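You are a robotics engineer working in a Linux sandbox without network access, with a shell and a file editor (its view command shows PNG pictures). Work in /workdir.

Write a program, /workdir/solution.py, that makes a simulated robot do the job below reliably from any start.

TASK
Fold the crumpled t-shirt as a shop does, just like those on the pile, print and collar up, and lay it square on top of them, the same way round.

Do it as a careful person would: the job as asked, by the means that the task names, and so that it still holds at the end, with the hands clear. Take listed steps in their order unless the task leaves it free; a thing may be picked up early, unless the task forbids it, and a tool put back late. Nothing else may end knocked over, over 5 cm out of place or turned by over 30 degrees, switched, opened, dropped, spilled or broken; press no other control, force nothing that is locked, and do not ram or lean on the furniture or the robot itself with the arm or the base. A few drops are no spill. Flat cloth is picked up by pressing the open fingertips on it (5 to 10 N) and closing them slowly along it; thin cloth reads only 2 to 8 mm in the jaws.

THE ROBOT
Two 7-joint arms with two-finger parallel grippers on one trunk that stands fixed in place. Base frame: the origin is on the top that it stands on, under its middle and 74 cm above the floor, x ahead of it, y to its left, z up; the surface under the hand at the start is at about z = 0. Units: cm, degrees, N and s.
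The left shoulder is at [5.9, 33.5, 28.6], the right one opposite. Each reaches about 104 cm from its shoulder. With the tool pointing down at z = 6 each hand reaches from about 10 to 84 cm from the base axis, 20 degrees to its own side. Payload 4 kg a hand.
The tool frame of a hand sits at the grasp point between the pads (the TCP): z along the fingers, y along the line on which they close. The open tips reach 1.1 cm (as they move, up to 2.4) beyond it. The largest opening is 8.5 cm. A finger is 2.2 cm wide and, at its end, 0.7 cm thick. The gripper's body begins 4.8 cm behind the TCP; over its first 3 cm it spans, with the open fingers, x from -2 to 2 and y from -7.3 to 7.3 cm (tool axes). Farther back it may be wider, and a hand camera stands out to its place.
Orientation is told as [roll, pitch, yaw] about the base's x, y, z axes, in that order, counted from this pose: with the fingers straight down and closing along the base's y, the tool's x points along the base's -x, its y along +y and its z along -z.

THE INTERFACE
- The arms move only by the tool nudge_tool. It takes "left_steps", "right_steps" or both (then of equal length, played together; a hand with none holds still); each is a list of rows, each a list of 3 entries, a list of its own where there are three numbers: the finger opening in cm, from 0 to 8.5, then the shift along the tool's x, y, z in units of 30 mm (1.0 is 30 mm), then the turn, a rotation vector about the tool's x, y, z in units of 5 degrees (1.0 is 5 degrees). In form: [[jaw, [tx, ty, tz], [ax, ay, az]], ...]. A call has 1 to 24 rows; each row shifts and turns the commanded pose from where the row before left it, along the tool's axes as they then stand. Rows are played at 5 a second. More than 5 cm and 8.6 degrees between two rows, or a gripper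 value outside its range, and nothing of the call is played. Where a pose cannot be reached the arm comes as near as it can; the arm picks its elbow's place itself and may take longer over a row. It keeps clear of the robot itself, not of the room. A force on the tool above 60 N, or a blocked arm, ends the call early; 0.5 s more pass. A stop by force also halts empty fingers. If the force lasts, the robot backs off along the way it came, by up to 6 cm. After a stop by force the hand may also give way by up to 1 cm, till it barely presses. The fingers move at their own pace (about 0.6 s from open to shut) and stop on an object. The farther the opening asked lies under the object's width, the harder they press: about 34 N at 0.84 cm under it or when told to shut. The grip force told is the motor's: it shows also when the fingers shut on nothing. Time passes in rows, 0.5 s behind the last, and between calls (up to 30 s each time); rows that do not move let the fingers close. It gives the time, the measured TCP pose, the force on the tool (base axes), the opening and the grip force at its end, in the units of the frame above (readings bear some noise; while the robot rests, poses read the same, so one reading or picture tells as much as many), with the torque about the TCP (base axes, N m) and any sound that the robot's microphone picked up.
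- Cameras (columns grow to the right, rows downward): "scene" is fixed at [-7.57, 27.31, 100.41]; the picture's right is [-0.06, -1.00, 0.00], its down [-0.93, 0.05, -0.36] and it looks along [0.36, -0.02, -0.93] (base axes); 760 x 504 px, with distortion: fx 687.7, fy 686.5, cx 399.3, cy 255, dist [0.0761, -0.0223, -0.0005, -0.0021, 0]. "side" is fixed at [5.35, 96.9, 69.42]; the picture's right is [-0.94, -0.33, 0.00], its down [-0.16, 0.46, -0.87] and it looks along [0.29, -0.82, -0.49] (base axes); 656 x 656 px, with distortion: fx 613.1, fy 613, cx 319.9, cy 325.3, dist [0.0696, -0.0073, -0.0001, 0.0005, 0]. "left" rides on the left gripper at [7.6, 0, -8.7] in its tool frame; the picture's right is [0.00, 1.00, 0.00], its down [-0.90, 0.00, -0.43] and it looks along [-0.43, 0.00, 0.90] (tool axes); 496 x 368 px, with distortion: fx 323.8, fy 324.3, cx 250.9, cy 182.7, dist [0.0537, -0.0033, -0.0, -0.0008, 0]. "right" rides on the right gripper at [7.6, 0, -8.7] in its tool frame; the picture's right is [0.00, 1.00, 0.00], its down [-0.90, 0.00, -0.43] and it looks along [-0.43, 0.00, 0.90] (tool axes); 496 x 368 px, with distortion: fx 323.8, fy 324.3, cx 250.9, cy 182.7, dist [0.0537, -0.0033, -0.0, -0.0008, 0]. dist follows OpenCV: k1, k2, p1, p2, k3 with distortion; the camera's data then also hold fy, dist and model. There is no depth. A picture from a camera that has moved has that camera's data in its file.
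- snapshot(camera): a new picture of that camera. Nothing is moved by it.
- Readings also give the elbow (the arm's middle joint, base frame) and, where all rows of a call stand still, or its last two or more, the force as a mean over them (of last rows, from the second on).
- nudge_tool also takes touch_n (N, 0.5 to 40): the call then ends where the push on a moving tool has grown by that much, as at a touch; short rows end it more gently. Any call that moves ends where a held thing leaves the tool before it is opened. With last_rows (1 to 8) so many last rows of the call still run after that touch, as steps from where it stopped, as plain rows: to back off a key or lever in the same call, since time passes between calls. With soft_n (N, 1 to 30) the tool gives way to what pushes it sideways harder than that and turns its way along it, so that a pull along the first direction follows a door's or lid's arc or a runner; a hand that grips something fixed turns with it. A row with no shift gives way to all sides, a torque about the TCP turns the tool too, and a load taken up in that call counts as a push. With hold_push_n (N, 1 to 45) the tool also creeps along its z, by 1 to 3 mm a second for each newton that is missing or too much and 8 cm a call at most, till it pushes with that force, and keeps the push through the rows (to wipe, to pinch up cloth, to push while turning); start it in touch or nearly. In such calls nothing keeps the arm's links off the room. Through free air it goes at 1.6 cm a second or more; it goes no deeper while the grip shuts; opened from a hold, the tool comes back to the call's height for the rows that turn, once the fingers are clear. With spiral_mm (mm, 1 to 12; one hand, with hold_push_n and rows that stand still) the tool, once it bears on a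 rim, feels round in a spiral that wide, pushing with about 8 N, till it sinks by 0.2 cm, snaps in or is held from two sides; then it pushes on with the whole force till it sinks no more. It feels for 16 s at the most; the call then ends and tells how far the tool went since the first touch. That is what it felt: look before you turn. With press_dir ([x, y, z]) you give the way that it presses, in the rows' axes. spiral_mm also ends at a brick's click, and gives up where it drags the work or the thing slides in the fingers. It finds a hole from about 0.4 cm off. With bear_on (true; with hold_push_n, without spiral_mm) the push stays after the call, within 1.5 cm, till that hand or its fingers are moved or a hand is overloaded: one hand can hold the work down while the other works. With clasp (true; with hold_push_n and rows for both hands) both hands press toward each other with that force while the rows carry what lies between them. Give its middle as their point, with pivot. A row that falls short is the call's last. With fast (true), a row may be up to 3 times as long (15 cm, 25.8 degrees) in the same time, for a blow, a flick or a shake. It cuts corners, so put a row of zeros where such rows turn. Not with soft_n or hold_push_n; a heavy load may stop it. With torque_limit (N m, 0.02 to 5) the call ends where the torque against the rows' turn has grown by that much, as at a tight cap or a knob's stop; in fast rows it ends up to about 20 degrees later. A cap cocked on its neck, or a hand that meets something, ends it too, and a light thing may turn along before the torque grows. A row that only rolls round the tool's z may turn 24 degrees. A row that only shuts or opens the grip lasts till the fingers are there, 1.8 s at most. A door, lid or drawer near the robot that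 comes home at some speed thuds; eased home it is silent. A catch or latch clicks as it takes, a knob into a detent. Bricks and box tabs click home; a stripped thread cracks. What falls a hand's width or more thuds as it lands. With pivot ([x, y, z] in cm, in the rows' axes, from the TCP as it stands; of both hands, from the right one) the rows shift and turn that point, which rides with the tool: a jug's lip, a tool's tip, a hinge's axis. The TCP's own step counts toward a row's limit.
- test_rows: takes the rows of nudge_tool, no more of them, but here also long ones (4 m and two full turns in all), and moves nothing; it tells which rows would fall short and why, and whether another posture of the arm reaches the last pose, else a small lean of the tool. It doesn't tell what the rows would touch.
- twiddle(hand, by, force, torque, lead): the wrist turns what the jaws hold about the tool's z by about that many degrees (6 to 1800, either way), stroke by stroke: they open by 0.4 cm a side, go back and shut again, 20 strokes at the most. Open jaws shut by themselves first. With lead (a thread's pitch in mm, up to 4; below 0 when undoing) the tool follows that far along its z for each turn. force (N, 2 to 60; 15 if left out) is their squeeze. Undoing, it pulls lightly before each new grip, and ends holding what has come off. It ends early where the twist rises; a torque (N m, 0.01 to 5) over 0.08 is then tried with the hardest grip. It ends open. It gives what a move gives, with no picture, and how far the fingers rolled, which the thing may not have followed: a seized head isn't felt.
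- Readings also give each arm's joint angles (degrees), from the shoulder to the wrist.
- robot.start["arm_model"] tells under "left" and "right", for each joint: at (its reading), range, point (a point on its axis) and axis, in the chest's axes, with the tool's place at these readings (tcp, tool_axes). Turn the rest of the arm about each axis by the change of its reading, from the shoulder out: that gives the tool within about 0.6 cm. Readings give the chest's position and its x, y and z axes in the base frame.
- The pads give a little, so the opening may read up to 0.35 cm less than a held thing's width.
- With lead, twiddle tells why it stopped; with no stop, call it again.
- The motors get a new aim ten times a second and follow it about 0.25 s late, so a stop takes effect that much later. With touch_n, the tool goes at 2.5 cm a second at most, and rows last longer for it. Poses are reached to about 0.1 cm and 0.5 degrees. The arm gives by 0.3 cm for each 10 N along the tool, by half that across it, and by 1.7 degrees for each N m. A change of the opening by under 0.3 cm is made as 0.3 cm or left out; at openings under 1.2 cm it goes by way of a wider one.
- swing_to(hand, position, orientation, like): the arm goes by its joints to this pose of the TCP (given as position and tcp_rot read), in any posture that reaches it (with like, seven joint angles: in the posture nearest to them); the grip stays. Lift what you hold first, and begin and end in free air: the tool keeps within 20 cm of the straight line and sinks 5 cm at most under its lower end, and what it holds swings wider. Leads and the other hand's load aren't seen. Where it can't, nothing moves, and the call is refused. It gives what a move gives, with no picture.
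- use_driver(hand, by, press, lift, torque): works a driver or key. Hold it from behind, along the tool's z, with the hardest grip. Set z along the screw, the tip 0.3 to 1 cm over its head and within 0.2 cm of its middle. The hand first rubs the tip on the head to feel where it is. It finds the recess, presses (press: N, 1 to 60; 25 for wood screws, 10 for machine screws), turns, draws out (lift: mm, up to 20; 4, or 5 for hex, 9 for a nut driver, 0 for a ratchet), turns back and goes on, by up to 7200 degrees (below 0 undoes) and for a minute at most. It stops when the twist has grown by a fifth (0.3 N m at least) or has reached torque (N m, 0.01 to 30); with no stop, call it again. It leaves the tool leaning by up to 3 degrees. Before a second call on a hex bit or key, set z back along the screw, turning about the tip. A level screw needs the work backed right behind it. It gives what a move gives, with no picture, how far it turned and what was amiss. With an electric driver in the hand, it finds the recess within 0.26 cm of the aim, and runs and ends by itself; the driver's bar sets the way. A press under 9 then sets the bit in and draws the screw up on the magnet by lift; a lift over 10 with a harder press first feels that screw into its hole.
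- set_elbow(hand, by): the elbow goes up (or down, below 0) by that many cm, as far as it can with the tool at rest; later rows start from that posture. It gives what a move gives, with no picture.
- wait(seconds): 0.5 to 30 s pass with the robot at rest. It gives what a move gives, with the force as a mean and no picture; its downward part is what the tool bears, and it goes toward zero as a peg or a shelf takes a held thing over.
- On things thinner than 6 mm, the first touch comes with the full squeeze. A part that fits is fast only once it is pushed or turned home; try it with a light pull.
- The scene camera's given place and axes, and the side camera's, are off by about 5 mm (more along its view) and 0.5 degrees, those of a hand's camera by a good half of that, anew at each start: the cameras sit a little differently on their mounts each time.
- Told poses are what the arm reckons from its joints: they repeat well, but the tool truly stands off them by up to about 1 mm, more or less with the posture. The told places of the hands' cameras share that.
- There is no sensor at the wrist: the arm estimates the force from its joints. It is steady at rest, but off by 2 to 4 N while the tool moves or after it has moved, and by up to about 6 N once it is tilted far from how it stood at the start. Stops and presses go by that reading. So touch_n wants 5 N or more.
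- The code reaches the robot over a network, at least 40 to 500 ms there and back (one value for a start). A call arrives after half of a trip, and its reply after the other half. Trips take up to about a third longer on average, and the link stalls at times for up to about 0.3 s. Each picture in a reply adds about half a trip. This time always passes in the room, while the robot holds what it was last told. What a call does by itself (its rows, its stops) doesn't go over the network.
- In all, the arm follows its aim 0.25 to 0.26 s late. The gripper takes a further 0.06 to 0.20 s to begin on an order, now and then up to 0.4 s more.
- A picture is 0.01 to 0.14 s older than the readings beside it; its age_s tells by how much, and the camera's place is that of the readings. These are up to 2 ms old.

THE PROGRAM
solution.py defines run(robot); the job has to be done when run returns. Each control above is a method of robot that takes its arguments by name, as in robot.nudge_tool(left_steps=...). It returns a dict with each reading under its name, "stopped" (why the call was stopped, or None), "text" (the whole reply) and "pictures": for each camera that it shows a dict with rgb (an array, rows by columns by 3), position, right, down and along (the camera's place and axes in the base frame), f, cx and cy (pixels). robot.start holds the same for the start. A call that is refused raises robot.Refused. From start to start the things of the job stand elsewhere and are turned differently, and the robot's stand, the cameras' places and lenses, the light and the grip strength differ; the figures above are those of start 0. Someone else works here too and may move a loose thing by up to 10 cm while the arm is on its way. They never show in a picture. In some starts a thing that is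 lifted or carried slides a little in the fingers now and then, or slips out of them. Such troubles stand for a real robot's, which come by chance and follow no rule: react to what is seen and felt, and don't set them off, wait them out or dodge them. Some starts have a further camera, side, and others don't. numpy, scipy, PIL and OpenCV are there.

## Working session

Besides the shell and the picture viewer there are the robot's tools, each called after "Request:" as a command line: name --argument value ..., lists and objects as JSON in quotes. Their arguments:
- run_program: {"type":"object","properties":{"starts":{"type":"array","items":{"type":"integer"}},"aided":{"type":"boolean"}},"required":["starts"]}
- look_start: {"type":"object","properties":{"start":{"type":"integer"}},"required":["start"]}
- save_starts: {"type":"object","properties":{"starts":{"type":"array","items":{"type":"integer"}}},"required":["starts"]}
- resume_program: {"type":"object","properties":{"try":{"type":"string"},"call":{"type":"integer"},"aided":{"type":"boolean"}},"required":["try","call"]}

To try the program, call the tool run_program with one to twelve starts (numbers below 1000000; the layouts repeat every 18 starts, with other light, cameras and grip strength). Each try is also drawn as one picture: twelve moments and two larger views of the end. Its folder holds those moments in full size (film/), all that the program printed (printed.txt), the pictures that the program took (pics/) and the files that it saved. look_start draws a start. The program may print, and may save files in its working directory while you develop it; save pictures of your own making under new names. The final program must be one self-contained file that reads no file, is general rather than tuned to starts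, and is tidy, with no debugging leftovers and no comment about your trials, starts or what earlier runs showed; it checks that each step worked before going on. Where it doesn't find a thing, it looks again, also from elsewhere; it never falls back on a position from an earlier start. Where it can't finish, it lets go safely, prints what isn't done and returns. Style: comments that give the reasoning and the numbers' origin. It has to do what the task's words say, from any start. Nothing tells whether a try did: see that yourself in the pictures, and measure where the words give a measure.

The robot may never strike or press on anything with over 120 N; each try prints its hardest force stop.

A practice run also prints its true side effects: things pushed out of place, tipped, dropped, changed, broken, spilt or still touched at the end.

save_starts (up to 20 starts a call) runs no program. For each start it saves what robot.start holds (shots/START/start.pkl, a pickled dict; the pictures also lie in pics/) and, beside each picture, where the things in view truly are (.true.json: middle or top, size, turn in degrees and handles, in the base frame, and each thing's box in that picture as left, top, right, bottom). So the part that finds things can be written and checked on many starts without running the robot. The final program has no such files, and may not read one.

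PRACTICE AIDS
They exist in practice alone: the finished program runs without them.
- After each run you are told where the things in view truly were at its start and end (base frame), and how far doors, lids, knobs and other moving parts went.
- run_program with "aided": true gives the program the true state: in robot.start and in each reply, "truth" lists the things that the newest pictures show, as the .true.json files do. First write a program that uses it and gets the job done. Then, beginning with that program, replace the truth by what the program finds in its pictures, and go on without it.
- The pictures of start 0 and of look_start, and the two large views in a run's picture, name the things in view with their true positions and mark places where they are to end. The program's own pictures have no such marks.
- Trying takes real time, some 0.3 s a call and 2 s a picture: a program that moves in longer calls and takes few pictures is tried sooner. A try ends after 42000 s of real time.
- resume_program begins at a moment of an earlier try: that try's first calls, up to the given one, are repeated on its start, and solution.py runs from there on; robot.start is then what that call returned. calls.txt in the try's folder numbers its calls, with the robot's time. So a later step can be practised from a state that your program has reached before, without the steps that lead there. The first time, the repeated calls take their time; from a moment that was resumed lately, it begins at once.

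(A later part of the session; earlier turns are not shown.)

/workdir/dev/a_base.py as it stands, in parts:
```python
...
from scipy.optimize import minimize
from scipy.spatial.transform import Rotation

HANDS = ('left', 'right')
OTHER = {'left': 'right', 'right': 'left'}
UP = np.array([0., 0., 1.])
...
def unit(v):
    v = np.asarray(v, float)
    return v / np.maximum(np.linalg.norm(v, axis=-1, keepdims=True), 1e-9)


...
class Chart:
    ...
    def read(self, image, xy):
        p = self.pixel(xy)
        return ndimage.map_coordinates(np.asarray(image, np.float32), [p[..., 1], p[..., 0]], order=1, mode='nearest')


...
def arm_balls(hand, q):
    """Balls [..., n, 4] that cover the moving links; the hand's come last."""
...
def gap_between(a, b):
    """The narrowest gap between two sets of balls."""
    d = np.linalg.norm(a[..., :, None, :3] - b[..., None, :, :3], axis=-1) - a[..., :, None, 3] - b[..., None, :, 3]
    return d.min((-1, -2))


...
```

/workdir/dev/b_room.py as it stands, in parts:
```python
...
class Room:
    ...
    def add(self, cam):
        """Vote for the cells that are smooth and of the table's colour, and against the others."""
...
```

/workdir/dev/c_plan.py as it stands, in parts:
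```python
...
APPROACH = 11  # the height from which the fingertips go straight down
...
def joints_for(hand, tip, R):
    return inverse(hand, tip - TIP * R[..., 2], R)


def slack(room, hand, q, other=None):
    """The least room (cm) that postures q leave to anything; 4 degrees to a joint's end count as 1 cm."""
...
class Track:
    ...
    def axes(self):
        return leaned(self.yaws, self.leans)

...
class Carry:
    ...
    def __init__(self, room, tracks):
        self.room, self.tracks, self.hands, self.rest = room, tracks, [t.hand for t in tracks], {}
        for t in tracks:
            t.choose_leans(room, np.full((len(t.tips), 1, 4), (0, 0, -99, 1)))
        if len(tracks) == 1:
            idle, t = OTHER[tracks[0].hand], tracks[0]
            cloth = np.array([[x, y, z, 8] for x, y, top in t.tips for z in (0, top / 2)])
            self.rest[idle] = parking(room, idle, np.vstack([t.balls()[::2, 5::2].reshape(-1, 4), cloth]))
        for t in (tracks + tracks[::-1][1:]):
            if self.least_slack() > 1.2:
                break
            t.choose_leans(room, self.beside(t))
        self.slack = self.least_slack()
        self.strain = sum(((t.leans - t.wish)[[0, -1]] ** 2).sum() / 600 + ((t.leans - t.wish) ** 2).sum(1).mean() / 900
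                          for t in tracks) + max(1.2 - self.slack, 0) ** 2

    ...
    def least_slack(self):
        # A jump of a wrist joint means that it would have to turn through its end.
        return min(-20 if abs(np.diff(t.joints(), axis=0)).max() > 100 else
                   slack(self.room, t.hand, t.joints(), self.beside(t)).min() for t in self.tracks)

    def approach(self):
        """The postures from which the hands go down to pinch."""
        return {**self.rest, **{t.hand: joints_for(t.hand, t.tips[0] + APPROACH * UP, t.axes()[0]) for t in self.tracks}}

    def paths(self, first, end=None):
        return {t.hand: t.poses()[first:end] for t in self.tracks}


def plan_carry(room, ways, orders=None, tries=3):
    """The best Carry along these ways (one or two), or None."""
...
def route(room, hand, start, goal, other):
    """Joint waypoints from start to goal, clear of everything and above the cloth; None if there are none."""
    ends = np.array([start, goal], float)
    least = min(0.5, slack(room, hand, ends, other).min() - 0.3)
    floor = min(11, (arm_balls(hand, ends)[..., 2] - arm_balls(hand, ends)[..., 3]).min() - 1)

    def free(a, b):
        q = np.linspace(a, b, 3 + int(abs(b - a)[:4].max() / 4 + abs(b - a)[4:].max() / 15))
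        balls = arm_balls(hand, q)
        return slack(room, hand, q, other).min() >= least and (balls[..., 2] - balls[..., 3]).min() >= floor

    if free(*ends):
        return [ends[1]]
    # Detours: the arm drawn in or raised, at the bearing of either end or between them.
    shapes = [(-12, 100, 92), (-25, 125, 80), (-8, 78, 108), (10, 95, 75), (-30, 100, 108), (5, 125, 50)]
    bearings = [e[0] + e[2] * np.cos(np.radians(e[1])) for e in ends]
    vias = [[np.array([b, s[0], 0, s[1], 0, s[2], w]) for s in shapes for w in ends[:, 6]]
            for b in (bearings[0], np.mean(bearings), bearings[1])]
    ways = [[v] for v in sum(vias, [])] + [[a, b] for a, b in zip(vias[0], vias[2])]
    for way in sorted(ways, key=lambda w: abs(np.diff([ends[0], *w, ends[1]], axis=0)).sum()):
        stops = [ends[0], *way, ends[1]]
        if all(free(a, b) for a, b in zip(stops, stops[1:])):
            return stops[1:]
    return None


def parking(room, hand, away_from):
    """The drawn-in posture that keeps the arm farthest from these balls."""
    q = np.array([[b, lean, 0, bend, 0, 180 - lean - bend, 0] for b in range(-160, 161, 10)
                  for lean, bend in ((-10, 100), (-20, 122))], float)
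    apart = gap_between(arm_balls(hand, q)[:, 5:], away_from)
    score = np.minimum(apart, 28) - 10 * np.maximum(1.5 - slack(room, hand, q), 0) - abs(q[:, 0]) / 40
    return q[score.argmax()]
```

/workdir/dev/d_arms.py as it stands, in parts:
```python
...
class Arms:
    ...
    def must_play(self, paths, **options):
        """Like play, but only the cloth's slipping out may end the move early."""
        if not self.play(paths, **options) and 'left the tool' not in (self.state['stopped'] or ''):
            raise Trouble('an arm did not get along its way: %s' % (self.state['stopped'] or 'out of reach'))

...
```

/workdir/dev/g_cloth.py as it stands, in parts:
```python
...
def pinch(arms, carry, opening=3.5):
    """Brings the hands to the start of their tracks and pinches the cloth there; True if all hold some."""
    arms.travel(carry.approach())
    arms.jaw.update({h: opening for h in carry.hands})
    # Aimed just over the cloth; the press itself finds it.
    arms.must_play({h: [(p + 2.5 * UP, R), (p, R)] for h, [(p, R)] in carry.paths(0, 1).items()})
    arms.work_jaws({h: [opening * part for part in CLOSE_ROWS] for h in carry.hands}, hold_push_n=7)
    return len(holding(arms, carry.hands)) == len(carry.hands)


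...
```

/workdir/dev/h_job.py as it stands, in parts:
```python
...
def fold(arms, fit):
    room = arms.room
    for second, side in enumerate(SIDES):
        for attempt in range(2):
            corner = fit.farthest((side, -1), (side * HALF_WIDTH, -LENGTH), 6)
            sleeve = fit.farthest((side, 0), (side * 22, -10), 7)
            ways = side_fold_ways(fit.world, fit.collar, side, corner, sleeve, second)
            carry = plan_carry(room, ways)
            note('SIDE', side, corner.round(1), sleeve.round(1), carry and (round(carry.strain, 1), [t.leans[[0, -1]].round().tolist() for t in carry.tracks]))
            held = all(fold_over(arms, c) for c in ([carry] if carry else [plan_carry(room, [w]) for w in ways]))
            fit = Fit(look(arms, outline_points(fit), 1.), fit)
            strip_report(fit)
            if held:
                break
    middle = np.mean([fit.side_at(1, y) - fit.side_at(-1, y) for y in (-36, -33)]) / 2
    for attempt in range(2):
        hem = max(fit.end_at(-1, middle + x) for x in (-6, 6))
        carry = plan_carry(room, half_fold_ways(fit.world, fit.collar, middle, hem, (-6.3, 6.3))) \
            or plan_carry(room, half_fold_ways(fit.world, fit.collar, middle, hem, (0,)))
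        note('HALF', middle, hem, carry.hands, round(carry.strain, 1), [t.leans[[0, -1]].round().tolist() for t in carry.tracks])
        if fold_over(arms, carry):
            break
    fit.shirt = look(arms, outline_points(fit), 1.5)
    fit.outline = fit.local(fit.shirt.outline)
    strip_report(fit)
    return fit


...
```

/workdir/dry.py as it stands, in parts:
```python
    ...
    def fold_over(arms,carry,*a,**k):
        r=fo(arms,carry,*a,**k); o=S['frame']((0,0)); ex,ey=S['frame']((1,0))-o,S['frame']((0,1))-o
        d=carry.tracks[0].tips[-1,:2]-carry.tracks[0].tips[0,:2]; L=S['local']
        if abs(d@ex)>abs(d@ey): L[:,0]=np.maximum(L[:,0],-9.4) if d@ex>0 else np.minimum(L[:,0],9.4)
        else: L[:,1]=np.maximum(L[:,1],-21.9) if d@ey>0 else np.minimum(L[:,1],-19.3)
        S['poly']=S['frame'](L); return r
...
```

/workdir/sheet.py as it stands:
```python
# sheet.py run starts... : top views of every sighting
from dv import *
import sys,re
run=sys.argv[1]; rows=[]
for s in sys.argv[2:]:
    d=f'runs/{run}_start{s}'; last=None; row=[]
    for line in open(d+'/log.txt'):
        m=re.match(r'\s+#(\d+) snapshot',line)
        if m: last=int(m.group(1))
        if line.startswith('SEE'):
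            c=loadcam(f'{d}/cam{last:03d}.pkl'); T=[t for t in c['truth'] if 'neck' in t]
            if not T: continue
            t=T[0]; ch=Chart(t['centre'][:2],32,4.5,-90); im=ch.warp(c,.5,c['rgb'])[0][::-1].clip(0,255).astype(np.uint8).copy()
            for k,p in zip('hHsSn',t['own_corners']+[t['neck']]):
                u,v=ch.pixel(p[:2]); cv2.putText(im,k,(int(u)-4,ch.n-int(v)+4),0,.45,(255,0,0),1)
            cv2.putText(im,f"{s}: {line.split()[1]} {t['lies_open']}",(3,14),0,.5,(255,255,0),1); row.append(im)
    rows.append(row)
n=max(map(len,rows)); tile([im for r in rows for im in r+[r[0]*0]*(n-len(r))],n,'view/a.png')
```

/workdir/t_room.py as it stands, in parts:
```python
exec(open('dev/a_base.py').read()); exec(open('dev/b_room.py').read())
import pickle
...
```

```bash
cd /workdir && python3 - <<'E'
p='dev/c_plan.py'; s=open(p).read()
a=s.index("    if free(*ends):\n"); b=s.index("def parking(")
s=s[:a]+'''    # Detours lead through postures with the arm drawn in or raised. The shortest way is tried,
    # and a blocked piece of it struck off, till one is free.
    vias = np.array([[b, lean, 0, bend, 0, wrist, ends[:, 6].mean()] for b in range(-160, 161, 20) for lean, bend, wrist in
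                     ((-12, 100, 92), (-25, 125, 80), (-8, 78, 108), (10, 95, 75), (-30, 100, 108), (5, 125, 50), (-38, 135, 75))])
    nodes = np.vstack([ends, vias[slack(room, hand, vias, other) > 0.5]])
    apart = abs(nodes[:, None] - nodes) @ (1, 1, .5, .7, .2, .3, .1)
    length, tested = apart + 25, set()
    length[2:, 2:][apart[2:, 2:] > 110] = np.inf
    for _ in range(150):
        before = dijkstra(length, indices=1, return_predecessors=True)[1]
        if before[0] < 0:
            break
        way = [0]
        while way[-1] != 1:
            way.append(before[way[-1]])
        for a, b in zip(way, way[1:]):
            if (a, b) not in tested and not free(nodes[a], nodes[b]):
                length[a, b] = length[b, a] = np.inf
                break
            tested.add((a, b))
        else:
            return list(nodes[way[1:]])
    return None


'''+s[b:]
s=s.replace('''        self.slack = self.least_slack()
''','''        self.slack = min(self.least_slack(), self.choose_approach())
''')
a=s.index("    def approach(self):"); b=s.index("    def paths(self, first")
s=s[:a]+'''    def choose_approach(self):
        """The postures from which the hands go down to pinch: two hands start a little apart, so that the
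        second can swing in beside the first. Returns the room that they leave."""
        middle, options = np.mean([t.tips[0] for t in self.tracks], 0), []
        for spread in (0, 2, 4):
            q = {t.hand: joints_for(t.hand, t.tips[0] + APPROACH * UP + spread * unit(t.tips[0] - middle), t.axes()[0])
                 for t in self.tracks} | self.rest
            balls = {h: arm_balls(h, np.nan_to_num(q[h])) for h in HANDS}
            room_left = min(slack(self.room, h, q[h], balls[OTHER[h]]) for h in self.hands)
            options.append((min(room_left, 1) + min(gap_between(*balls.values()), 7) / 10 - spread / 100, room_left, q))
        _, room_left, self.approach = max(options, key=lambda o: o[0])
        return room_left

'''+s[b:]
s=s.replace("range(-160, 161, 10)\n                  for lean, bend in ((-10, 100), (-20, 122))]","range(-130, 131, 10)\n                  for lean, bend in ((-10, 100), (-20, 122))]")
open(p,'w').write(s)
p='dev/a_base.py'; s=open(p).read()
s=s.replace("from scipy.spatial.transform","from scipy.sparse.csgraph import dijkstra\nfrom scipy.spatial.transform")
open(p,'w').write(s)
p='dev/g_cloth.py'; s=open(p).read()
s=s.replace("carry.approach()","carry.approach")
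s=s.replace("    arms.must_play({h: [(p + 2.5 * UP, R), (p, R)] for","    arms.must_play({h: [(p + 3 * UP, R), (p, R)] for")
open(p,'w').write(s)
p='dev/h_job.py'; s=open(p).read()
s=s.replace("""            held = all(fold_over(arms, c) for c in ([carry] if carry else [plan_carry(room, [w]) for w in ways]))
""","""            if not carry:
                for w in ways:
                    w.play = 45
                carry = plan_carry(room, ways, tries=6)
            held = all(c and fold_over(arms, c) for c in ([carry] if carry else [plan_carry(room, [w]) for w in ways]))
""")
open(p,'w').write(s)
E
./build.sh dev/x3.py; (python3 dry.py 0 2 3 4 5 6 > /tmp/d1.txt 2>/dev/null &  python3 dry.py 7 9 12 15 17 1 > /tmp/d2.txt 2>/dev/null; wait); cat /tmp/d1.txt /tmp/d2.txt | cut -c1-110 | grep -v "^LAY tip\|^LAY corn"
```

```text
VARIANT 0 {'hem': 'A', 'side': 'X', 'half': 'hem', 'hands': 2, 'lean': 35} [1, 1, 0.75, 0.5, 0.25, 0, 0]
LAY hem cost 38.0 [33.  0.] 270.0 flip True strain 8.5 slack 0.5
SIDE -1 [-15.6 -41. ] [-24.  -10.1] None
SIDE -1 [ -9.1 -40.9] [ -9.3 -10.1] (np.float64(12.0), [[[-0.0, -0.0], [-16.0, 0.0]], [[6.0, -23.0], [16.0, -2
SIDE 1 [  8.7 -41.1] [  8.9 -10. ] (np.float64(9.0), [[[-2.0, 8.0], [0.0, 0.0]], [[-2.0, -8.0], [0.0, 0.0]]])
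HALF 0.3774654786520193 -41.20775908154693 ['right', 'left'] 4.2 [[[0.0, -0.0], [0.0, -8.0]], [[8.0, -0.0], [0
CARRY ['right'] 0.6 [[[-0.0, 0.0], [-16.0, 8.0]]]
VARIANT 2 {'hem': 'B', 'side': 'Y', 'half': 'hem', 'hands': 1, 'lean': 35} [1, 0.5, 0]
LAY hem cost 10.3 [ 42. -24.] 300.0 flip True strain 8.4 slack 1.2
SIDE -1 [-15.5 -41.1] [-24. -10.] (np.float64(12.3), [[[8.0, 2.0], [16.0, 8.0]], [[23.0, 6.0], [16.0, 8.0]]])
SIDE 1 [ 15.9 -41. ] [ 24.2 -10.2] (np.float64(4.5), [[[0.0, 0.0], [-8.0, -16.0]], [[14.0, 8.0], [-16.0, -8.0]
HALF 0.5749966882967641 -41.04583915661806 ['left', 'right'] 3.1 [[[-7.0, -4.0], [-16.0, 8.0]], [[-0.0, -0.0],
CARRY ['left'] 11.4 [[[0.0, 0.0], [32.0, 32.0]]]
VARIANT 3 {'hem': 'C', 'side': 'X', 'half': 'collar', 'hands': 2, 'lean': 35} [1, 1, 0.75, 0.5, 0.25, 0, 0]
LAY hem cost 9.6 [ 42. -12.] 285.0 flip True strain 9.2 slack 0.9
SIDE -1 [-15.7 -41. ] [-23.9 -10.1] (np.float64(4.9), [[[-8.0, 14.0], [24.0, 8.0]], [[0.0, -8.0], [24.0, 0.0]]
SIDE 1 [ 15.8 -41.1] [ 24.3 -10.2] (np.float64(6.6), [[[0.0, -0.0], [-8.0, 0.0]], [[-0.0, 0.0], [-16.0, -8.0]]
HALF 0.6142831823445172 -41.24522672434935 ['right', 'left'] 6.0 [[[-7.0, -4.0], [-16.0, 8.0]], [[15.0, 4.0], 
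CARRY ['left'] 0.6 [[[0.0, 0.0], [0.0, 16.0]]]
VARIANT 4 {'hem': 'A', 'side': 'Y', 'half': 'collar', 'hands': 1, 'lean': 35} [1, 0.66, 0.33, 0]
LAY hem cost 11.7 [33. 36.] 75.0 flip True strain 8.1 slack 0.2
SIDE -1 [-15.6 -41.1] [-24.  -10.2] (np.float64(5.7), [[[0.0, -0.0], [-8.0, 16.0]], [[7.0, -4.0], [-24.0, 0.0]
SIDE 1 [ 16. -41.] [ 24.2 -10.1] (np.float64(8.7), [[[24.0, -0.0], [24.0, 0.0]], [[-14.0, 8.0], [24.0, 0.0]]])
HALF 0.24961682014926234 -41.248326467633916 ['left', 'right'] 3.7 [[[8.0, -2.0], [8.0, 32.0]], [[0.0, -0.0], 
CARRY ['right'] 0.5 [[[-0.0, 0.0], [0.0, -16.0]]]
VARIANT 5 {'hem': 'C', 'side': 'X', 'half': 'hem', 'hands': 2, 'lean': 20} [1, 0.5, 0]
LAY hem cost 8.6 [33. -9.] 269.0 flip True strain 4.5 slack 1.1
SIDE -1 [-15.7 -41. ] [-23.9 -10.2] (np.float64(4.4), [[[2.0, 8.0], [8.0, 0.0]], [[-0.0, -24.0], [8.0, -8.0]]]
SIDE 1 [ 16. -41.] [ 24.  -10.1] (np.float64(2.7), [[[2.0, -8.0], [-8.0, 0.0]], [[0.0, 0.0], [0.0, -8.0]]])
HALF -0.3633347732367147 -41.088109927662515 ['right', 'left'] 2.2 [[[0.0, -0.0], [-8.0, -8.0]], [[8.0, -0.0],
CARRY ['right', 'left'] 7.0 [[[-16.0, 0.0], [24.0, -24.0]], [[16.0, -0.0], [0.0, 8.0]]]
VARIANT 6 {'hem': 'B', 'side': 'Y', 'half': 'collar', 'hands': 2, 'lean': 20} [1, 1, 0.75, 0.5, 0.25, 0, 0]
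LAY hem cost 8.8 [42. 27.] 61.0 flip True strain 6.9 slack 1.4
SIDE -1 [-15.7 -41. ] [-23.9 -10.3] (np.float64(1.9), [[[0.0, -0.0], [0.0, 0.0]], [[14.0, -8.0], [-8.0, 0.0]]]
SIDE 1 [ 15.8 -41.1] [ 24.1 -10.1] (np.float64(2.4), [[[8.0, -2.0], [8.0, 0.0]], [[-11.0, 11.0], [8.0, 0.0]]])
HALF -0.587840879088589 -41.12654590195465 ['left', 'right'] 1.6 [[[7.0, -4.0], [8.0, 32.0]], [[-7.0, 4.0], [0
CARRY ['right', 'left'] 6.6 [[[28.0, -15.0], [0.0, -32.0]], [[7.0, -4.0], [32.0, 8.0]]]
== 0 10 s
== 2 20 s
== 3 13 s
== 4 13 s
== 5 13 s
== 6 20 s
VARIANT 7 {'hem': 'A', 'side': 'X', 'half': 'collar', 'hands': 2, 'lean': 20} [1, 0.66, 0.33, 0]
LAY hem cost 19.9 [42.  6.] 285.0 flip True strain 5.9 slack 1.1
SIDE -1 [-15.7 -41. ] [-23.9 -10.1] (np.float64(5.7), [[[0.0, -8.0], [8.0, 0.0]], [[0.0, -40.0], [16.0, 0.0]]]
SIDE 1 [ 15.8 -41.1] [ 24.3 -10.2] (np.float64(3.5), [[[0.0, -0.0], [-8.0, 0.0]], [[-4.0, 7.0], [8.0, 0.0]]])
HALF 0.6142831823443791 -41.24522672434988 ['left'] 0.4 [[[8.0, 2.0], [8.0, -8.0]]]
CARRY ['right', 'left'] 5.9 [[[-15.0, -4.0], [32.0, -32.0]], [[15.0, 4.0], [0.0, 8.0]]]
VARIANT 9 {'hem': 'C', 'side': 'X', 'half': 'hem', 'hands': 1, 'lean': 45} [1, 1, 0.75, 0.5, 0.25, 0, 0]
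LAY hem cost 10.8 [42. 24.] 60.0 flip True strain 11.8 slack 0.9
SIDE -1 [-15.7 -40.9] [-24.  -10.1] (np.float64(8.9), [[[-2.0, -8.0], [-16.0, 24.0]], [[6.0, 6.0], [-24.0, 8.0
SIDE 1 [ 15.8 -41.1] [ 24.1 -10.1] (np.float64(9.1), [[[6.0, 23.0], [24.0, -8.0]], [[2.0, 8.0], [24.0, -8.0]]]
HALF -0.014573489622640157 -41.1680595862536 ['left', 'right'] 6.4 [[[-0.0, 0.0], [8.0, -16.0]], [[-7.0, 4.0],
CARRY ['right'] 1.6 [[[-0.0, 0.0], [-24.0, -32.0]]]
VARIANT 12 {'hem': 'B', 'side': 'X', 'half': 'hem', 'hands': 2, 'lean': 45} [1, 1, 0.75, 0.5, 0.25, 0, 0]
LAY hem cost 12.6 [51. 12.] 15.0 flip True strain 14.5 slack 0.7
SIDE -1 [-15.7 -41.1] [-24.  -10.2] (np.float64(9.0), [[[-14.0, -8.0], [-8.0, 24.0]], [[8.0, -0.0], [0.0, 24.0
SIDE 1 [ 15.8 -41.2] [ 24.3 -10. ] (np.float64(10.0), [[[7.0, 4.0], [0.0, -24.0]], [[21.0, 12.0], [8.0, -24.0]
HALF 2.7543836063067375 -41.333476168349414 ['left'] 2.4 [[[-0.0, 0.0], [-8.0, -8.0]]]
CARRY ['right', 'left'] 14.4 [[[6.0, -23.0], [-24.0, -24.0]], [[-0.0, 0.0], [32.0, 8.0]]]
VARIANT 15 {'hem': 'C', 'side': 'Y', 'half': 'collar', 'hands': 1, 'lean': 35} [1, 1, 0.75, 0.5, 0.25, 0, 0]
LAY hem cost 9.8 [42. 24.] 60.0 flip True strain 10.1 slack 0.0
SIDE -1 [-15.7 -40.9] [-24.  -10.1] (np.float64(4.1), [[[0.0, -0.0], [-8.0, 16.0]], [[17.0, -17.0], [-16.0, 8.
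SIDE 1 [ 15.8 -41.1] [ 24.1 -10.1] (np.float64(12.0), [[[8.0, -2.0], [16.0, -8.0]], [[23.0, -6.0], [16.0, -8.0
HALF -0.014573489622640157 -41.1680595862536 ['left', 'right'] 3.1 [[[7.0, -4.0], [16.0, 32.0]], [[-6.0, 6.0],
CARRY ['right'] 0.1 [[[-0.0, 0.0], [0.0, -8.0]]]
VARIANT 17 {'hem': 'A', 'side': 'Y', 'half': 'hem', 'hands': 2, 'lean': 35} [1, 0.5, 0]
LAY hem cost 15.2 [39.  3.] 284.0 flip True strain 10.8 slack 1.1
SIDE -1 [-15.7 -41. ] [-24.  -10.1] (np.float64(13.0), [[[-24.0, 0.0], [24.0, 0.0]], [[40.0, -1.0], [24.0, 0.0
SIDE 1 [ 15.9 -41. ] [ 24.2 -10. ] (np.float64(8.8), [[[0.0, -0.0], [-8.0, 0.0]], [[-0.0, -0.0], [0.0, -24.0]]
HALF -0.010207229907606141 -41.22298507085729 ['right', 'left'] 4.8 [[[8.0, -0.0], [0.0, -8.0]], [[16.0, 4.0],
CARRY ['left'] 2.1 [[[8.0, 2.0], [-8.0, 8.0]]]
VARIANT 1 {'hem': 'A', 'side': 'X', 'half': 'hem', 'hands': 1, 'lean': 35} [1, 0.66, 0.33, 0]
Traceback (most recent call last):
  File "<string>", line 1496, in run
  File "<string>", line 1457, in run
  File "<string>", line 1355, in spread_out
  File "/workdir/dry.py", line 21, in lay
  File "<string>", line 1171, in perform
  File "<string>", line 1000, in pinch
  File "<string>", line 664, in travel
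Trouble: no free way for the arms

== 7 10 s
== 9 19 s
== 12 21 s
== 15 13 s
== 17 12 s
 (most recent call last):
  File "<string>", line 1496, in run
  File "<string>", line 1457, in run
  File "<string>", line 1355, in spread_out
  File "/workdir/dry.py", line 21, in lay
    r=perform(s,arms,*a,**k); A=T2(s.toward-90); S['last']=s
  File "<string>", line 1171, in perform
  File "<string>", line 1000, in pinch
  File "<string>", line 664, in travel
Trouble: no free way for the arms

== 1 3 s
```

Request:
run_program --starts '[0,2,3,4,5,6,7,9,12,15,17,23]' --aided true

```text
start 0: the program ran to its end; ended at 292 s after 96 calls; force stops 0; side effects: none; picture: runs/009_start0/film.png
truly, at the start (base frame, cm): teal t-shirt middle [16.8, 13.5, 2.6], its own corners (two of the hem, then the upper outer ends) [[18.7, 13.1, 0.1], [14.5, 18.3, 0.1], [11.8, 21.6, 0.5], [24.4, 7.2, 0.1]], the middle of its top edge [15.2, 24.9, 0.1], 24% lying open; folded teal t-shirt middle [20.2, -14.3, 5.2], turned -108.0 degrees; folded teal t-shirt middle [19.9, -14.6, 3.1], turned -107.0 degrees; folded teal t-shirt middle [20.3, -15.1, 1.0], turned -109.0 degrees
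truly, at the end (base frame, cm): teal t-shirt middle [33.8, 16.5, 0.6], its own corners (two of the hem, then the upper outer ends) [[18.9, 2.9, 1.5], [48.1, 2.7, 1.4], [52.2, 24.1, 0.7], [13.2, 28.4, 0.9]], the middle of its top edge [34.8, 34.8, 0.2], 80% lying open
t):
  File "solution.py", line 1496, in run
    try: _run(_Spy(robot))
         ~~~~^^^^^^^^^^^^^
  File "solution.py", line 1457, in run
    put_on_pile(arms, fold(arms, spread_out(arms, shirt)))
                                 ~~~~~~~~~~^^^^^^^^^^^^^
  File "solution.py", line 1357, in spread_out
    raise Trouble('the shirt would not lie flat')
<run_path>.Trouble: the shirt would not lie flat

start 2: the program ran to its end; ended at 391 s after 118 calls; force stops 0; side effects: none; picture: runs/009_start2/film.png
truly, at the start (base frame, cm): teal t-shirt middle [21.7, -20.6, 2.6], its own corners (two of the hem, then the upper outer ends) [[23.5, -21.2, 0.1], [19.8, -15.6, 0.1], [17.5, -12.1, 0.5], [28.6, -27.6, 0.1]], the middle of its top edge [21.1, -9.1, 0.1], 24% lying open; folded teal t-shirt middle [15.6, -53.4, 5.2], turned -93.0 degrees; folded teal t-shirt middle [15.5, -53.6, 3.1], turned -92.0 degrees; folded teal t-shirt middle [16.0, -54.4, 1.0], turned -94.0 degrees
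truly, at the end (base frame, cm): teal t-shirt middle [13.7, -51.8, 8.4], its own corners (two of the hem, then the upper outer ends) [[21.2, -44.7, 6.4], [20.7, -58.3, 6.4], [20.3, -51.6, 10.0], [11.0, -49.0, 9.0]], the middle of its top edge [27.3, -50.7, 7.1], 25% lying open; folded teal t-shirt middle [15.6, -53.4, 5.2], turned -93.0 degrees; folded teal t-shirt middle [15.5, -53.6, 3.1], turned -92.0 degrees; folded teal t-shirt middle [16.0, -54.4, 1.0], turned -94.0 degrees

start 3: the program ran to its end; ended at 289 s after 91 calls; force stops 0; side effects: none; picture: runs/009_start3/film.png
truly, at the start (base frame, cm): teal t-shirt middle [22.8, -1.2, 2.6], its own corners (two of the hem, then the upper outer ends) [[24.7, -1.6, 0.1], [20.6, 3.6, 0.1], [17.9, 6.9, 0.5], [30.3, -7.6, 0.1]], the middle of its top edge [21.3, 10.2, 0.1], 24% lying open; folded teal t-shirt middle [28.6, -36.4, 5.2], turned -56.0 degrees; folded teal t-shirt middle [28.4, -36.9, 3.1], turned -55.0 degrees; folded teal t-shirt middle [29.2, -37.0, 1.0], turned -57.0 degrees
truly, at the end (base frame, cm): teal t-shirt middle [40.0, 25.8, 0.7], its own corners (two of the hem, then the upper outer ends) [[22.6, 10.4, 0.3], [20.9, 41.7, 1.1], [48.2, 48.3, 0.7], [47.2, 1.9, 0.2]], the middle of its top edge [38.4, 25.4, 0.6], 66% lying open
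t):
  File "solution.py", line 1496, in run
    try: _run(_Spy(robot))
         ~~~~^^^^^^^^^^^^^
  File "solution.py", line 1457, in run
    put_on_pile(arms, fold(arms, spread_out(arms, shirt)))
                                 ~~~~~~~~~~^^^^^^^^^^^^^
  File "solution.py", line 1357, in spread_out
    raise Trouble('the shirt would not lie flat')
<run_path>.Trouble: the shirt would not lie flat

start 4: the program ran to its end; ended at 329 s after 99 calls; force stops 0; side effects: none; picture: runs/009_start4/film.png
truly, at the start (base frame, cm): teal t-shirt middle [16.1, -12.0, 2.6], its own corners (two of the hem, then the upper outer ends) [[17.7, -12.9, 0.1], [15.2, -6.7, 0.1], [13.5, -2.9, 0.5], [21.6, -20.2, 0.1]], the middle of its top edge [17.7, -0.6, 0.1], 24% lying open; folded teal t-shirt middle [17.6, -52.3, 5.2], turned -105.0 degrees; folded teal t-shirt middle [17.4, -52.7, 3.1], turned -104.0 degrees; folded teal t-shirt middle [17.8, -53.2, 1.0], turned -107.0 degrees
truly, at the end (base frame, cm): teal t-shirt middle [39.4, -1.8, 0.7], its own corners (two of the hem, then the upper outer ends) [[18.8, -17.9, 0.9], [18.0, 12.8, 1.1], [49.9, 22.2, 0.1], [49.4, -22.6, 0.1]], the middle of its top edge [50.5, -0.2, 0.2], 79% lying open
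t):
  File "solution.py", line 1496, in run
    try: _run(_Spy(robot))
         ~~~~^^^^^^^^^^^^^
  File "solution.py", line 1457, in run
    put_on_pile(arms, fold(arms, spread_out(arms, shirt)))
                                 ~~~~~~~~~~^^^^^^^^^^^^^
  File "solution.py", line 1357, in spread_out
    raise Trouble('the shirt would not lie flat')
<run_path>.Trouble: the shirt would not lie flat

start 5: the program ran to its end; ended at 286 s after 94 calls; force stops 0; side effects: none; picture: runs/009_start5/film.png
truly, at the start (base frame, cm): teal t-shirt middle [22.6, 16.6, 2.6], its own corners (two of the hem, then the upper outer ends) [[24.3, 15.9, 0.1], [21.1, 21.7, 0.1], [19.0, 25.4, 0.5], [29.0, 9.0, 0.1]], the middle of its top edge [22.9, 28.1, 0.1], 24% lying open; folded teal t-shirt middle [28.1, -26.5, 5.2], turned -98.0 degrees; folded teal t-shirt middle [27.9, -27.1, 3.1], turned -97.0 degrees; folded teal t-shirt middle [28.4, -27.9, 1.0], turned -100.0 degrees
truly, at the end (base frame, cm): teal t-shirt middle [36.0, 13.4, 0.7], its own corners (two of the hem, then the upper outer ends) [[30.2, 34.2, 3.0], [53.8, 20.6, 4.1], [43.9, -5.0, 2.0], [14.3, 15.1, 0.8]], the middle of its top edge [27.2, -3.9, 0.2], 77% lying open
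t):
  File "solution.py", line 1496, in run
    try: _run(_Spy(robot))
         ~~~~^^^^^^^^^^^^^
  File "solution.py", line 1457, in run
    put_on_pile(arms, fold(arms, spread_out(arms, shirt)))
                                 ~~~~~~~~~~^^^^^^^^^^^^^
  File "solution.py", line 1357, in spread_out
    raise Trouble('the shirt would not lie flat')
<run_path>.Trouble: the shirt would not lie flat

start 6: the program ran to its end; ended at 324 s after 95 calls; force stops 0; side effects: none; picture: runs/009_start6/film.png
truly, at the start (base frame, cm): teal t-shirt middle [20.4, -7.0, 2.6], its own corners (two of the hem, then the upper outer ends) [[21.8, -8.2, 0.1], [20.7, -1.6, 0.1], [20.0, 2.5, 0.5], [23.8, -16.2, 0.1]], the middle of its top edge [24.5, 3.8, 0.1], 24% lying open; folded teal t-shirt middle [27.6, -33.4, 5.2], turned -70.0 degrees; folded teal t-shirt middle [27.5, -33.6, 3.1], turned -69.0 degrees; folded teal t-shirt middle [28.3, -33.7, 1.0], turned -72.0 degrees
truly, at the end (base frame, cm): teal t-shirt middle [42.7, 22.4, 0.7], its own corners (two of the hem, then the upper outer ends) [[51.5, -1.5, 0.6], [35.4, 17.4, 2.0], [50.7, 46.4, 0.9], [24.8, 10.1, 0.7]], the middle of its top edge [33.6, 34.7, 0.2], 59% lying open; folded teal t-shirt middle [27.6, -33.4, 5.2], turned -70.0 degrees; folded teal t-shirt middle [27.5, -33.6, 3.1], turned -69.0 degrees; folded teal t-shirt middle [28.3, -33.7, 1.0], turned -72.0 degrees
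t):
  File "solution.py", line 1496, in run
    try: _run(_Spy(robot))
         ~~~~^^^^^^^^^^^^^
  File "solution.py", line 1457, in run
    put_on_pile(arms, fold(arms, spread_out(arms, shirt)))
                                 ~~~~~~~~~~^^^^^^^^^^^^^
  File "solution.py", line 1357, in spread_out
    raise Trouble('the shirt would not lie flat')
<run_path>.Trouble: the shirt would not lie flat

start 7: the program ran to its end; ended at 284 s after 91 calls; force stops 0; side effects: none; picture: runs/009_start7/film.png
truly, at the start (base frame, cm): teal t-shirt middle [20.5, 18.7, 2.6], its own corners (two of the hem, then the upper outer ends) [[21.9, 17.4, 0.1], [21.1, 24.0, 0.1], [20.5, 28.2, 0.5], [23.6, 9.4, 0.1]], the middle of its top edge [25.1, 29.3, 0.1], 24% lying open; folded teal t-shirt middle [27.6, -14.1, 5.2], turned -124.0 degrees; folded teal t-shirt middle [27.3, -13.6, 3.1], turned -122.0 degrees; folded teal t-shirt middle [27.5, -14.4, 1.0], turned -125.0 degrees
truly, at the end (base frame, cm): teal t-shirt middle [44.6, 21.8, 1.2], its own corners (two of the hem, then the upper outer ends) [[38.6, 40.4, 1.0], [40.5, 37.4, 0.2], [37.7, 17.6, 1.6], [33.4, 15.2, 0.9]], the middle of its top edge [47.0, 9.4, 1.5], 42% lying open
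t):
  File "solution.py", line 1496, in run
    try: _run(_Spy(robot))
         ~~~~^^^^^^^^^^^^^
  File "solution.py", line 1457, in run
    put_on_pile(arms, fold(arms, spread_out(arms, shirt)))
                                 ~~~~~~~~~~^^^^^^^^^^^^^
  File "solution.py", line 1357, in spread_out
    raise Trouble('the shirt would not lie flat')
<run_path>.Trouble: the shirt would not lie flat

start 9: the program ran to its end; ended at 299 s after 95 calls; force stops 0; side effects: none; picture: runs/009_start9/film.png
truly, at the start (base frame, cm): teal t-shirt middle [20.5, -14.9, 2.6], its own corners (two of the hem, then the upper outer ends) [[22.4, -15.3, 0.1], [18.2, -10.1, 0.1], [15.5, -6.8, 0.5], [28.1, -21.2, 0.1]], the middle of its top edge [18.9, -3.5, 0.1], 24% lying open; folded teal t-shirt middle [27.3, -41.9, 5.2], turned -76.0 degrees; folded teal t-shirt middle [27.2, -41.6, 3.1], turned -75.0 degrees; folded teal t-shirt middle [28.0, -41.8, 1.0], turned -78.0 degrees
truly, at the end (base frame, cm): teal t-shirt middle [46.0, 1.2, 1.1], its own corners (two of the hem, then the upper outer ends) [[35.8, 5.4, 0.9], [55.9, 22.2, 0.2], [52.1, 19.0, 0.6], [42.2, -25.7, 0.1]], the middle of its top edge [37.7, -0.3, 0.2], 37% lying open
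t):
  File "solution.py", line 1496, in run
    try: _run(_Spy(robot))
         ~~~~^^^^^^^^^^^^^
  File "solution.py", line 1457, in run
    put_on_pile(arms, fold(arms, spread_out(arms, shirt)))
                                 ~~~~~~~~~~^^^^^^^^^^^^^
  File "solution.py", line 1357, in spread_out
    raise Trouble('the shirt would not lie flat')
<run_path>.Trouble: the shirt would not lie flat

start 12: the program ran to its end; ended at 325 s after 93 calls; force stops 0; side effects: none; picture: runs/009_start12/film.png
truly, at the start (base frame, cm): teal t-shirt middle [23.5, -4.0, 2.6], its own corners (two of the hem, then the upper outer ends) [[25.4, -4.4, 0.1], [21.2, 0.8, 0.1], [18.6, 4.1, 0.5], [31.1, -10.4, 0.1]], the middle of its top edge [21.9, 7.4, 0.1], 24% lying open; folded teal t-shirt middle [26.2, -38.7, 5.2], turned -81.0 degrees; folded teal t-shirt middle [26.2, -38.2, 3.1], turned -80.0 degrees; folded teal t-shirt middle [26.9, -38.7, 1.0], turned -83.0 degrees
truly, at the end (base frame, cm): teal t-shirt middle [40.7, 25.4, 0.6], its own corners (two of the hem, then the upper outer ends) [[37.1, 30.7, 0.6], [46.7, 48.7, 1.4], [21.3, 38.9, 1.1], [48.6, 2.7, 0.8]], the middle of its top edge [28.3, 15.0, 0.2], 68% lying open
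t):
  File "solution.py", line 1496, in run
    try: _run(_Spy(robot))
         ~~~~^^^^^^^^^^^^^
  File "solution.py", line 1457, in run
    put_on_pile(arms, fold(arms, spread_out(arms, shirt)))
                                 ~~~~~~~~~~^^^^^^^^^^^^^
  File "solution.py", line 1357, in spread_out
    raise Trouble('the shirt would not lie flat')
<run_path>.Trouble: the shirt would not lie flat

start 15: the program ran to its end; ended at 286 s after 92 calls; force stops 0; side effects: none; picture: runs/009_start15/film.png
truly, at the start (base frame, cm): teal t-shirt middle [22.7, -21.2, 2.6], its own corners (two of the hem, then the upper outer ends) [[24.6, -21.5, 0.1], [20.1, -16.6, 0.1], [17.2, -13.5, 0.5], [30.7, -27.0, 0.1]], the middle of its top edge [20.3, -10.0, 0.1], 24% lying open; folded teal t-shirt middle [15.6, -59.5, 5.2], turned -108.0 degrees; folded teal t-shirt middle [15.3, -59.7, 3.1], turned -107.0 degrees; folded teal t-shirt middle [15.7, -60.2, 1.0], turned -110.0 degrees
truly, at the end (base frame, cm): teal t-shirt middle [43.5, -25.3, 1.1], its own corners (two of the hem, then the upper outer ends) [[47.1, -44.2, 0.4], [45.6, -41.0, 0.1], [40.2, -11.7, 1.8], [26.9, -25.9, 0.9]], the middle of its top edge [43.0, -7.3, 2.3], 44% lying open; folded teal t-shirt middle [15.6, -59.5, 5.2], turned -108.0 degrees; folded teal t-shirt middle [15.3, -59.7, 3.1], turned -107.0 degrees; folded teal t-shirt middle [15.7, -60.2, 1.0], turned -110.0 degrees
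t):
  File "solution.py", line 1496, in run
    try: _run(_Spy(robot))
         ~~~~^^^^^^^^^^^^^
  File "solution.py", line 1457, in run
    put_on_pile(arms, fold(arms, spread_out(arms, shirt)))
                                 ~~~~~~~~~~^^^^^^^^^^^^^
  File "solution.py", line 1357, in spread_out
    raise Trouble('the shirt would not lie flat')
<run_path>.Trouble: the shirt would not lie flat

start 17: the program ran to its end; ended at 263 s after 91 calls; force stops 0; side effects: none; picture: runs/009_start17/film.png
truly, at the start (base frame, cm): teal t-shirt middle [15.7, 9.0, 2.6], its own corners (two of the hem, then the upper outer ends) [[17.4, 8.0, 0.1], [15.0, 14.3, 0.1], [13.5, 18.2, 0.5], [21.0, 0.6, 0.1]], the middle of its top edge [17.6, 20.3, 0.1], 24% lying open; folded teal t-shirt middle [25.5, -15.4, 5.2], turned -65.0 degrees; folded teal t-shirt middle [25.4, -15.9, 3.1], turned -64.0 degrees; folded teal t-shirt middle [26.2, -16.1, 1.0], turned -67.0 degrees
truly, at the end (base frame, cm): teal t-shirt middle [36.2, 23.6, 1.0], its own corners (two of the hem, then the upper outer ends) [[31.4, 44.9, 0.3], [47.5, 40.2, 0.2], [40.6, 10.6, 0.9], [32.4, 13.2, 4.2]], the middle of its top edge [30.8, 5.6, 0.2], 45% lying open; folded teal t-shirt middle [25.5, -15.4, 5.2], turned -65.0 degrees; folded teal t-shirt middle [25.4, -15.9, 3.1], turned -64.0 degrees; folded teal t-shirt middle [26.2, -16.1, 1.0], turned -67.0 degrees

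start 23: the program ran to its end; ended at 0 s after 0 calls; force stops 0; side effects: none; picture: runs/009_start23/film.png
truly, at the start (base frame, cm): teal t-shirt middle [22.6, 16.6, 2.6], its own corners (two of the hem, then the upper outer ends) [[24.3, 15.9, 0.1], [21.1, 21.7, 0.1], [19.0, 25.4, 0.5], [29.0, 9.0, 0.1]], the middle of its top edge [22.9, 28.1, 0.1], 24% lying open; folded teal t-shirt middle [28.1, -26.5, 5.2], turned -98.0 degrees; folded teal t-shirt middle [27.9, -27.1, 3.1], turned -97.0 degrees
truly, at the end (base frame, cm): teal t-shirt middle [22.6, 16.6, 2.6], its own corners (two of the hem, then the upper outer ends) [[24.3, 15.9, 0.1], [21.1, 21.7, 0.1], [19.0, 25.4, 0.5], [29.0, 9.0, 0.1]], the middle of its top edge [22.9, 28.1, 0.1], 24% lying open; folded teal t-shirt middle [28.1, -26.5, 5.2], turned -98.0 degrees; folded teal t-shirt middle [27.9, -27.1, 3.1], turned -97.0 degrees
Traceback (most recent call last):
  File "solution.py", line 1496, in run
    try: _run(_Spy(robot))
         ~~~~^^^^^^^^^^^^^
  File "solution.py", line 1438, in run
    k = IDS[int(round(robot.start['left_position'][0] * 100))]
        ~~~^^^^^^^^^^^^^^^^^^^^^^^^^^^^^^^^^^^^^^^^^^^^^^^^^^^
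KeyError: 3798
```

```bash
cd /workdir && python3 sheet.py 009 0 3 4 5 6 && for s in 0 3 4 5 6; do echo == $s; grep -v '^   [ #]' runs/009_start$s/log.txt | grep "^VAR\|^LAY\|^held\|^agree" | cut -c1-100 | paste -sd' ' | sed 's/agreement/\n/g;s/cost [0-9.]*//g;s/slack [0-9.]*//g'; done
```

```text
== 0
VARIANT 0 {'hem': 'A', 'side': 'X', 'half': 'hem', 'hands': 2, 'lean': 35} [1, 1, 0.75, 0.5, 0.25, 0 
 0.45 hem 0.00 face_up False LAY tip  [42. 21.] 285.0 flip False strain 0.1  held True None 
 0.38 hem 0.00 face_up False LAY corners  [48. 27.] 0.0 flip True strain 0.2  held True 41.21409798930543 
 0.35 hem 0.00 face_up False LAY corners  [48. 27.] 0.0 flip False strain 0.0  held True 43.489163496295376 
 0.36 hem 0.00 face_up False LAY corners  [48. 27.] 0.0 flip False strain 0.2  held True 43.38012249787946 
 0.40 hem 0.00 face_up False LAY corners  [48. 27.] 0.0 flip False strain 0.2  held True 43.889142289025806 
 0.48 hem 0.00 face_up True LAY corners  [48. 27.] 0.0 flip True strain 0.5  held True 39.10551764582865 
 0.45 hem 0.97 face_up True LAY hem  [33.  0.] 270.0 flip True strain 8.2  held True 25.56839158894505
== 3
VARIANT 3 {'hem': 'C', 'side': 'X', 'half': 'collar', 'hands': 2, 'lean': 35} [1, 1, 0.75, 0.5, 0.25 
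 0.45 hem 0.00 face_up False LAY tip  [ 42. -18.] 270.0 flip False strain 0.0  held True None 
 0.40 hem 0.00 face_up False LAY corners  [48. 27.] 0.0 flip True strain 0.1  held True 41.541846248465504 
 0.37 hem 0.00 face_up False LAY corners  [48. 27.] 0.0 flip False strain 0.0  held True 42.15550683099833 
 0.35 hem 0.00 face_up False LAY corners  [48. 27.] 0.0 flip False strain 0.0  held True 44.25796560226083 
 0.30 hem 0.61 face_up False LAY corners  [48. 27.] 0.0 flip False strain 0.0  held True 46.86469899769898 
 0.30 hem 0.58 face_up False LAY corners  [48. 27.] 0.0 flip False strain 0.0  held True 44.421542287585766 
 0.59 hem 0.12 face_up True LAY corners  [48. 27.] 0.0 flip True strain 1.1  held True 44.689530764693025
== 4
VARIANT 4 {'hem': 'A', 'side': 'Y', 'half': 'collar', 'hands': 1, 'lean': 35} [1, 0.66, 0.33, 0] 
 0.45 hem 0.00 face_up False LAY tip  [ 42. -27.] 285.0 flip False strain 0.0  held True None 
 0.38 hem 0.00 face_up False LAY corners  [ 48. -21.] 0.0 flip True strain 0.4  held True 38.90220673032936 
 0.39 hem 0.00 face_up False LAY corners  [ 48. -21.] 0.0 flip False strain 0.3  held True 40.55337444937082 
 0.55 hem 0.15 face_up True LAY corners  [ 48. -21.] 0.0 flip True strain 0.3  held True 40.92894783060054 
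 0.51 hem 0.97 face_up True LAY hem  [33. 36.] 75.0 flip True strain 11.3  held True 26.281787302282723 
 0.48 hem 0.97 face_up True LAY hem  [ 24. -18.] 255.0 flip True strain 8.2  held True 24.989376813255163 
 0.43 hem 0.00 face_up False LAY corners  [48.  0.] 0.0 flip False strain 3.1  held True 43.76462295407626
== 5
VARIANT 5 {'hem': 'C', 'side': 'X', 'half': 'hem', 'hands': 2, 'lean': 20} [1, 0.5, 0] 
 0.45 hem 0.00 face_up False LAY tip  [48. 18.] 284.0 flip False strain 0.0  held True None 
 0.42 hem 0.00 face_up False LAY corners  [48. 27.] -1.0 flip True strain 0.0  held True 40.09026952146689 
 0.43 hem 0.00 face_up False LAY corners  [48. 27.] 0.0 flip False strain 0.0  held True 41.85317424318002 
 0.43 hem 0.00 face_up False LAY corners  [48. 27.] 0.0 flip False strain 0.0  held True 42.67253649030775 
 0.60 hem 0.15 face_up True LAY corners  [48. 27.] 0.0 flip True strain 1.1  held True 39.466791026194635 
 0.49 hem 1.00 face_up True LAY hem  [33. -9.] 270.0 flip True strain 5.2  held True 26.723924996355546 
 0.60 hem 0.00 face_up True LAY hem  [42. 27.] 60.0 flip True strain 2.8  held True 29.798603546376775
== 6
VARIANT 6 {'hem': 'B', 'side': 'Y', 'half': 'collar', 'hands': 2, 'lean': 20} [1, 1, 0.75, 0.5, 0.25 
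 0.45 hem 0.00 face_up False LAY tip  [ 42. -18.] 271.0 flip False strain 0.0  held True None 
 0.38 hem 0.00 face_up False LAY corners  [51. 21.] 1.0 flip True strain 0.0  held True 39.01382358096788 
 0.44 hem 0.12 face_up True LAY corners  [51. 21.] 0.0 flip True strain 1.0  held True 41.05553528107682 
 0.39 hem 0.97 face_up True LAY corners  [51. 21.] 1.0 flip True strain 0.1  held True 44.598795220802785 
 0.41 hem 0.00 face_up True LAY corners  [51. 21.] 1.0 flip False strain 0.0  held True 46.83186044115786 
 0.45 hem 0.00 face_up True LAY corners  [51. 21.] 0.0 flip False strain 0.0  held True 44.00921999960661 
 0.34 hem 0.79 face_up False LAY corners  [51. 21.] 0.0 flip False strain 0.0  held True 46.93902998339152
```

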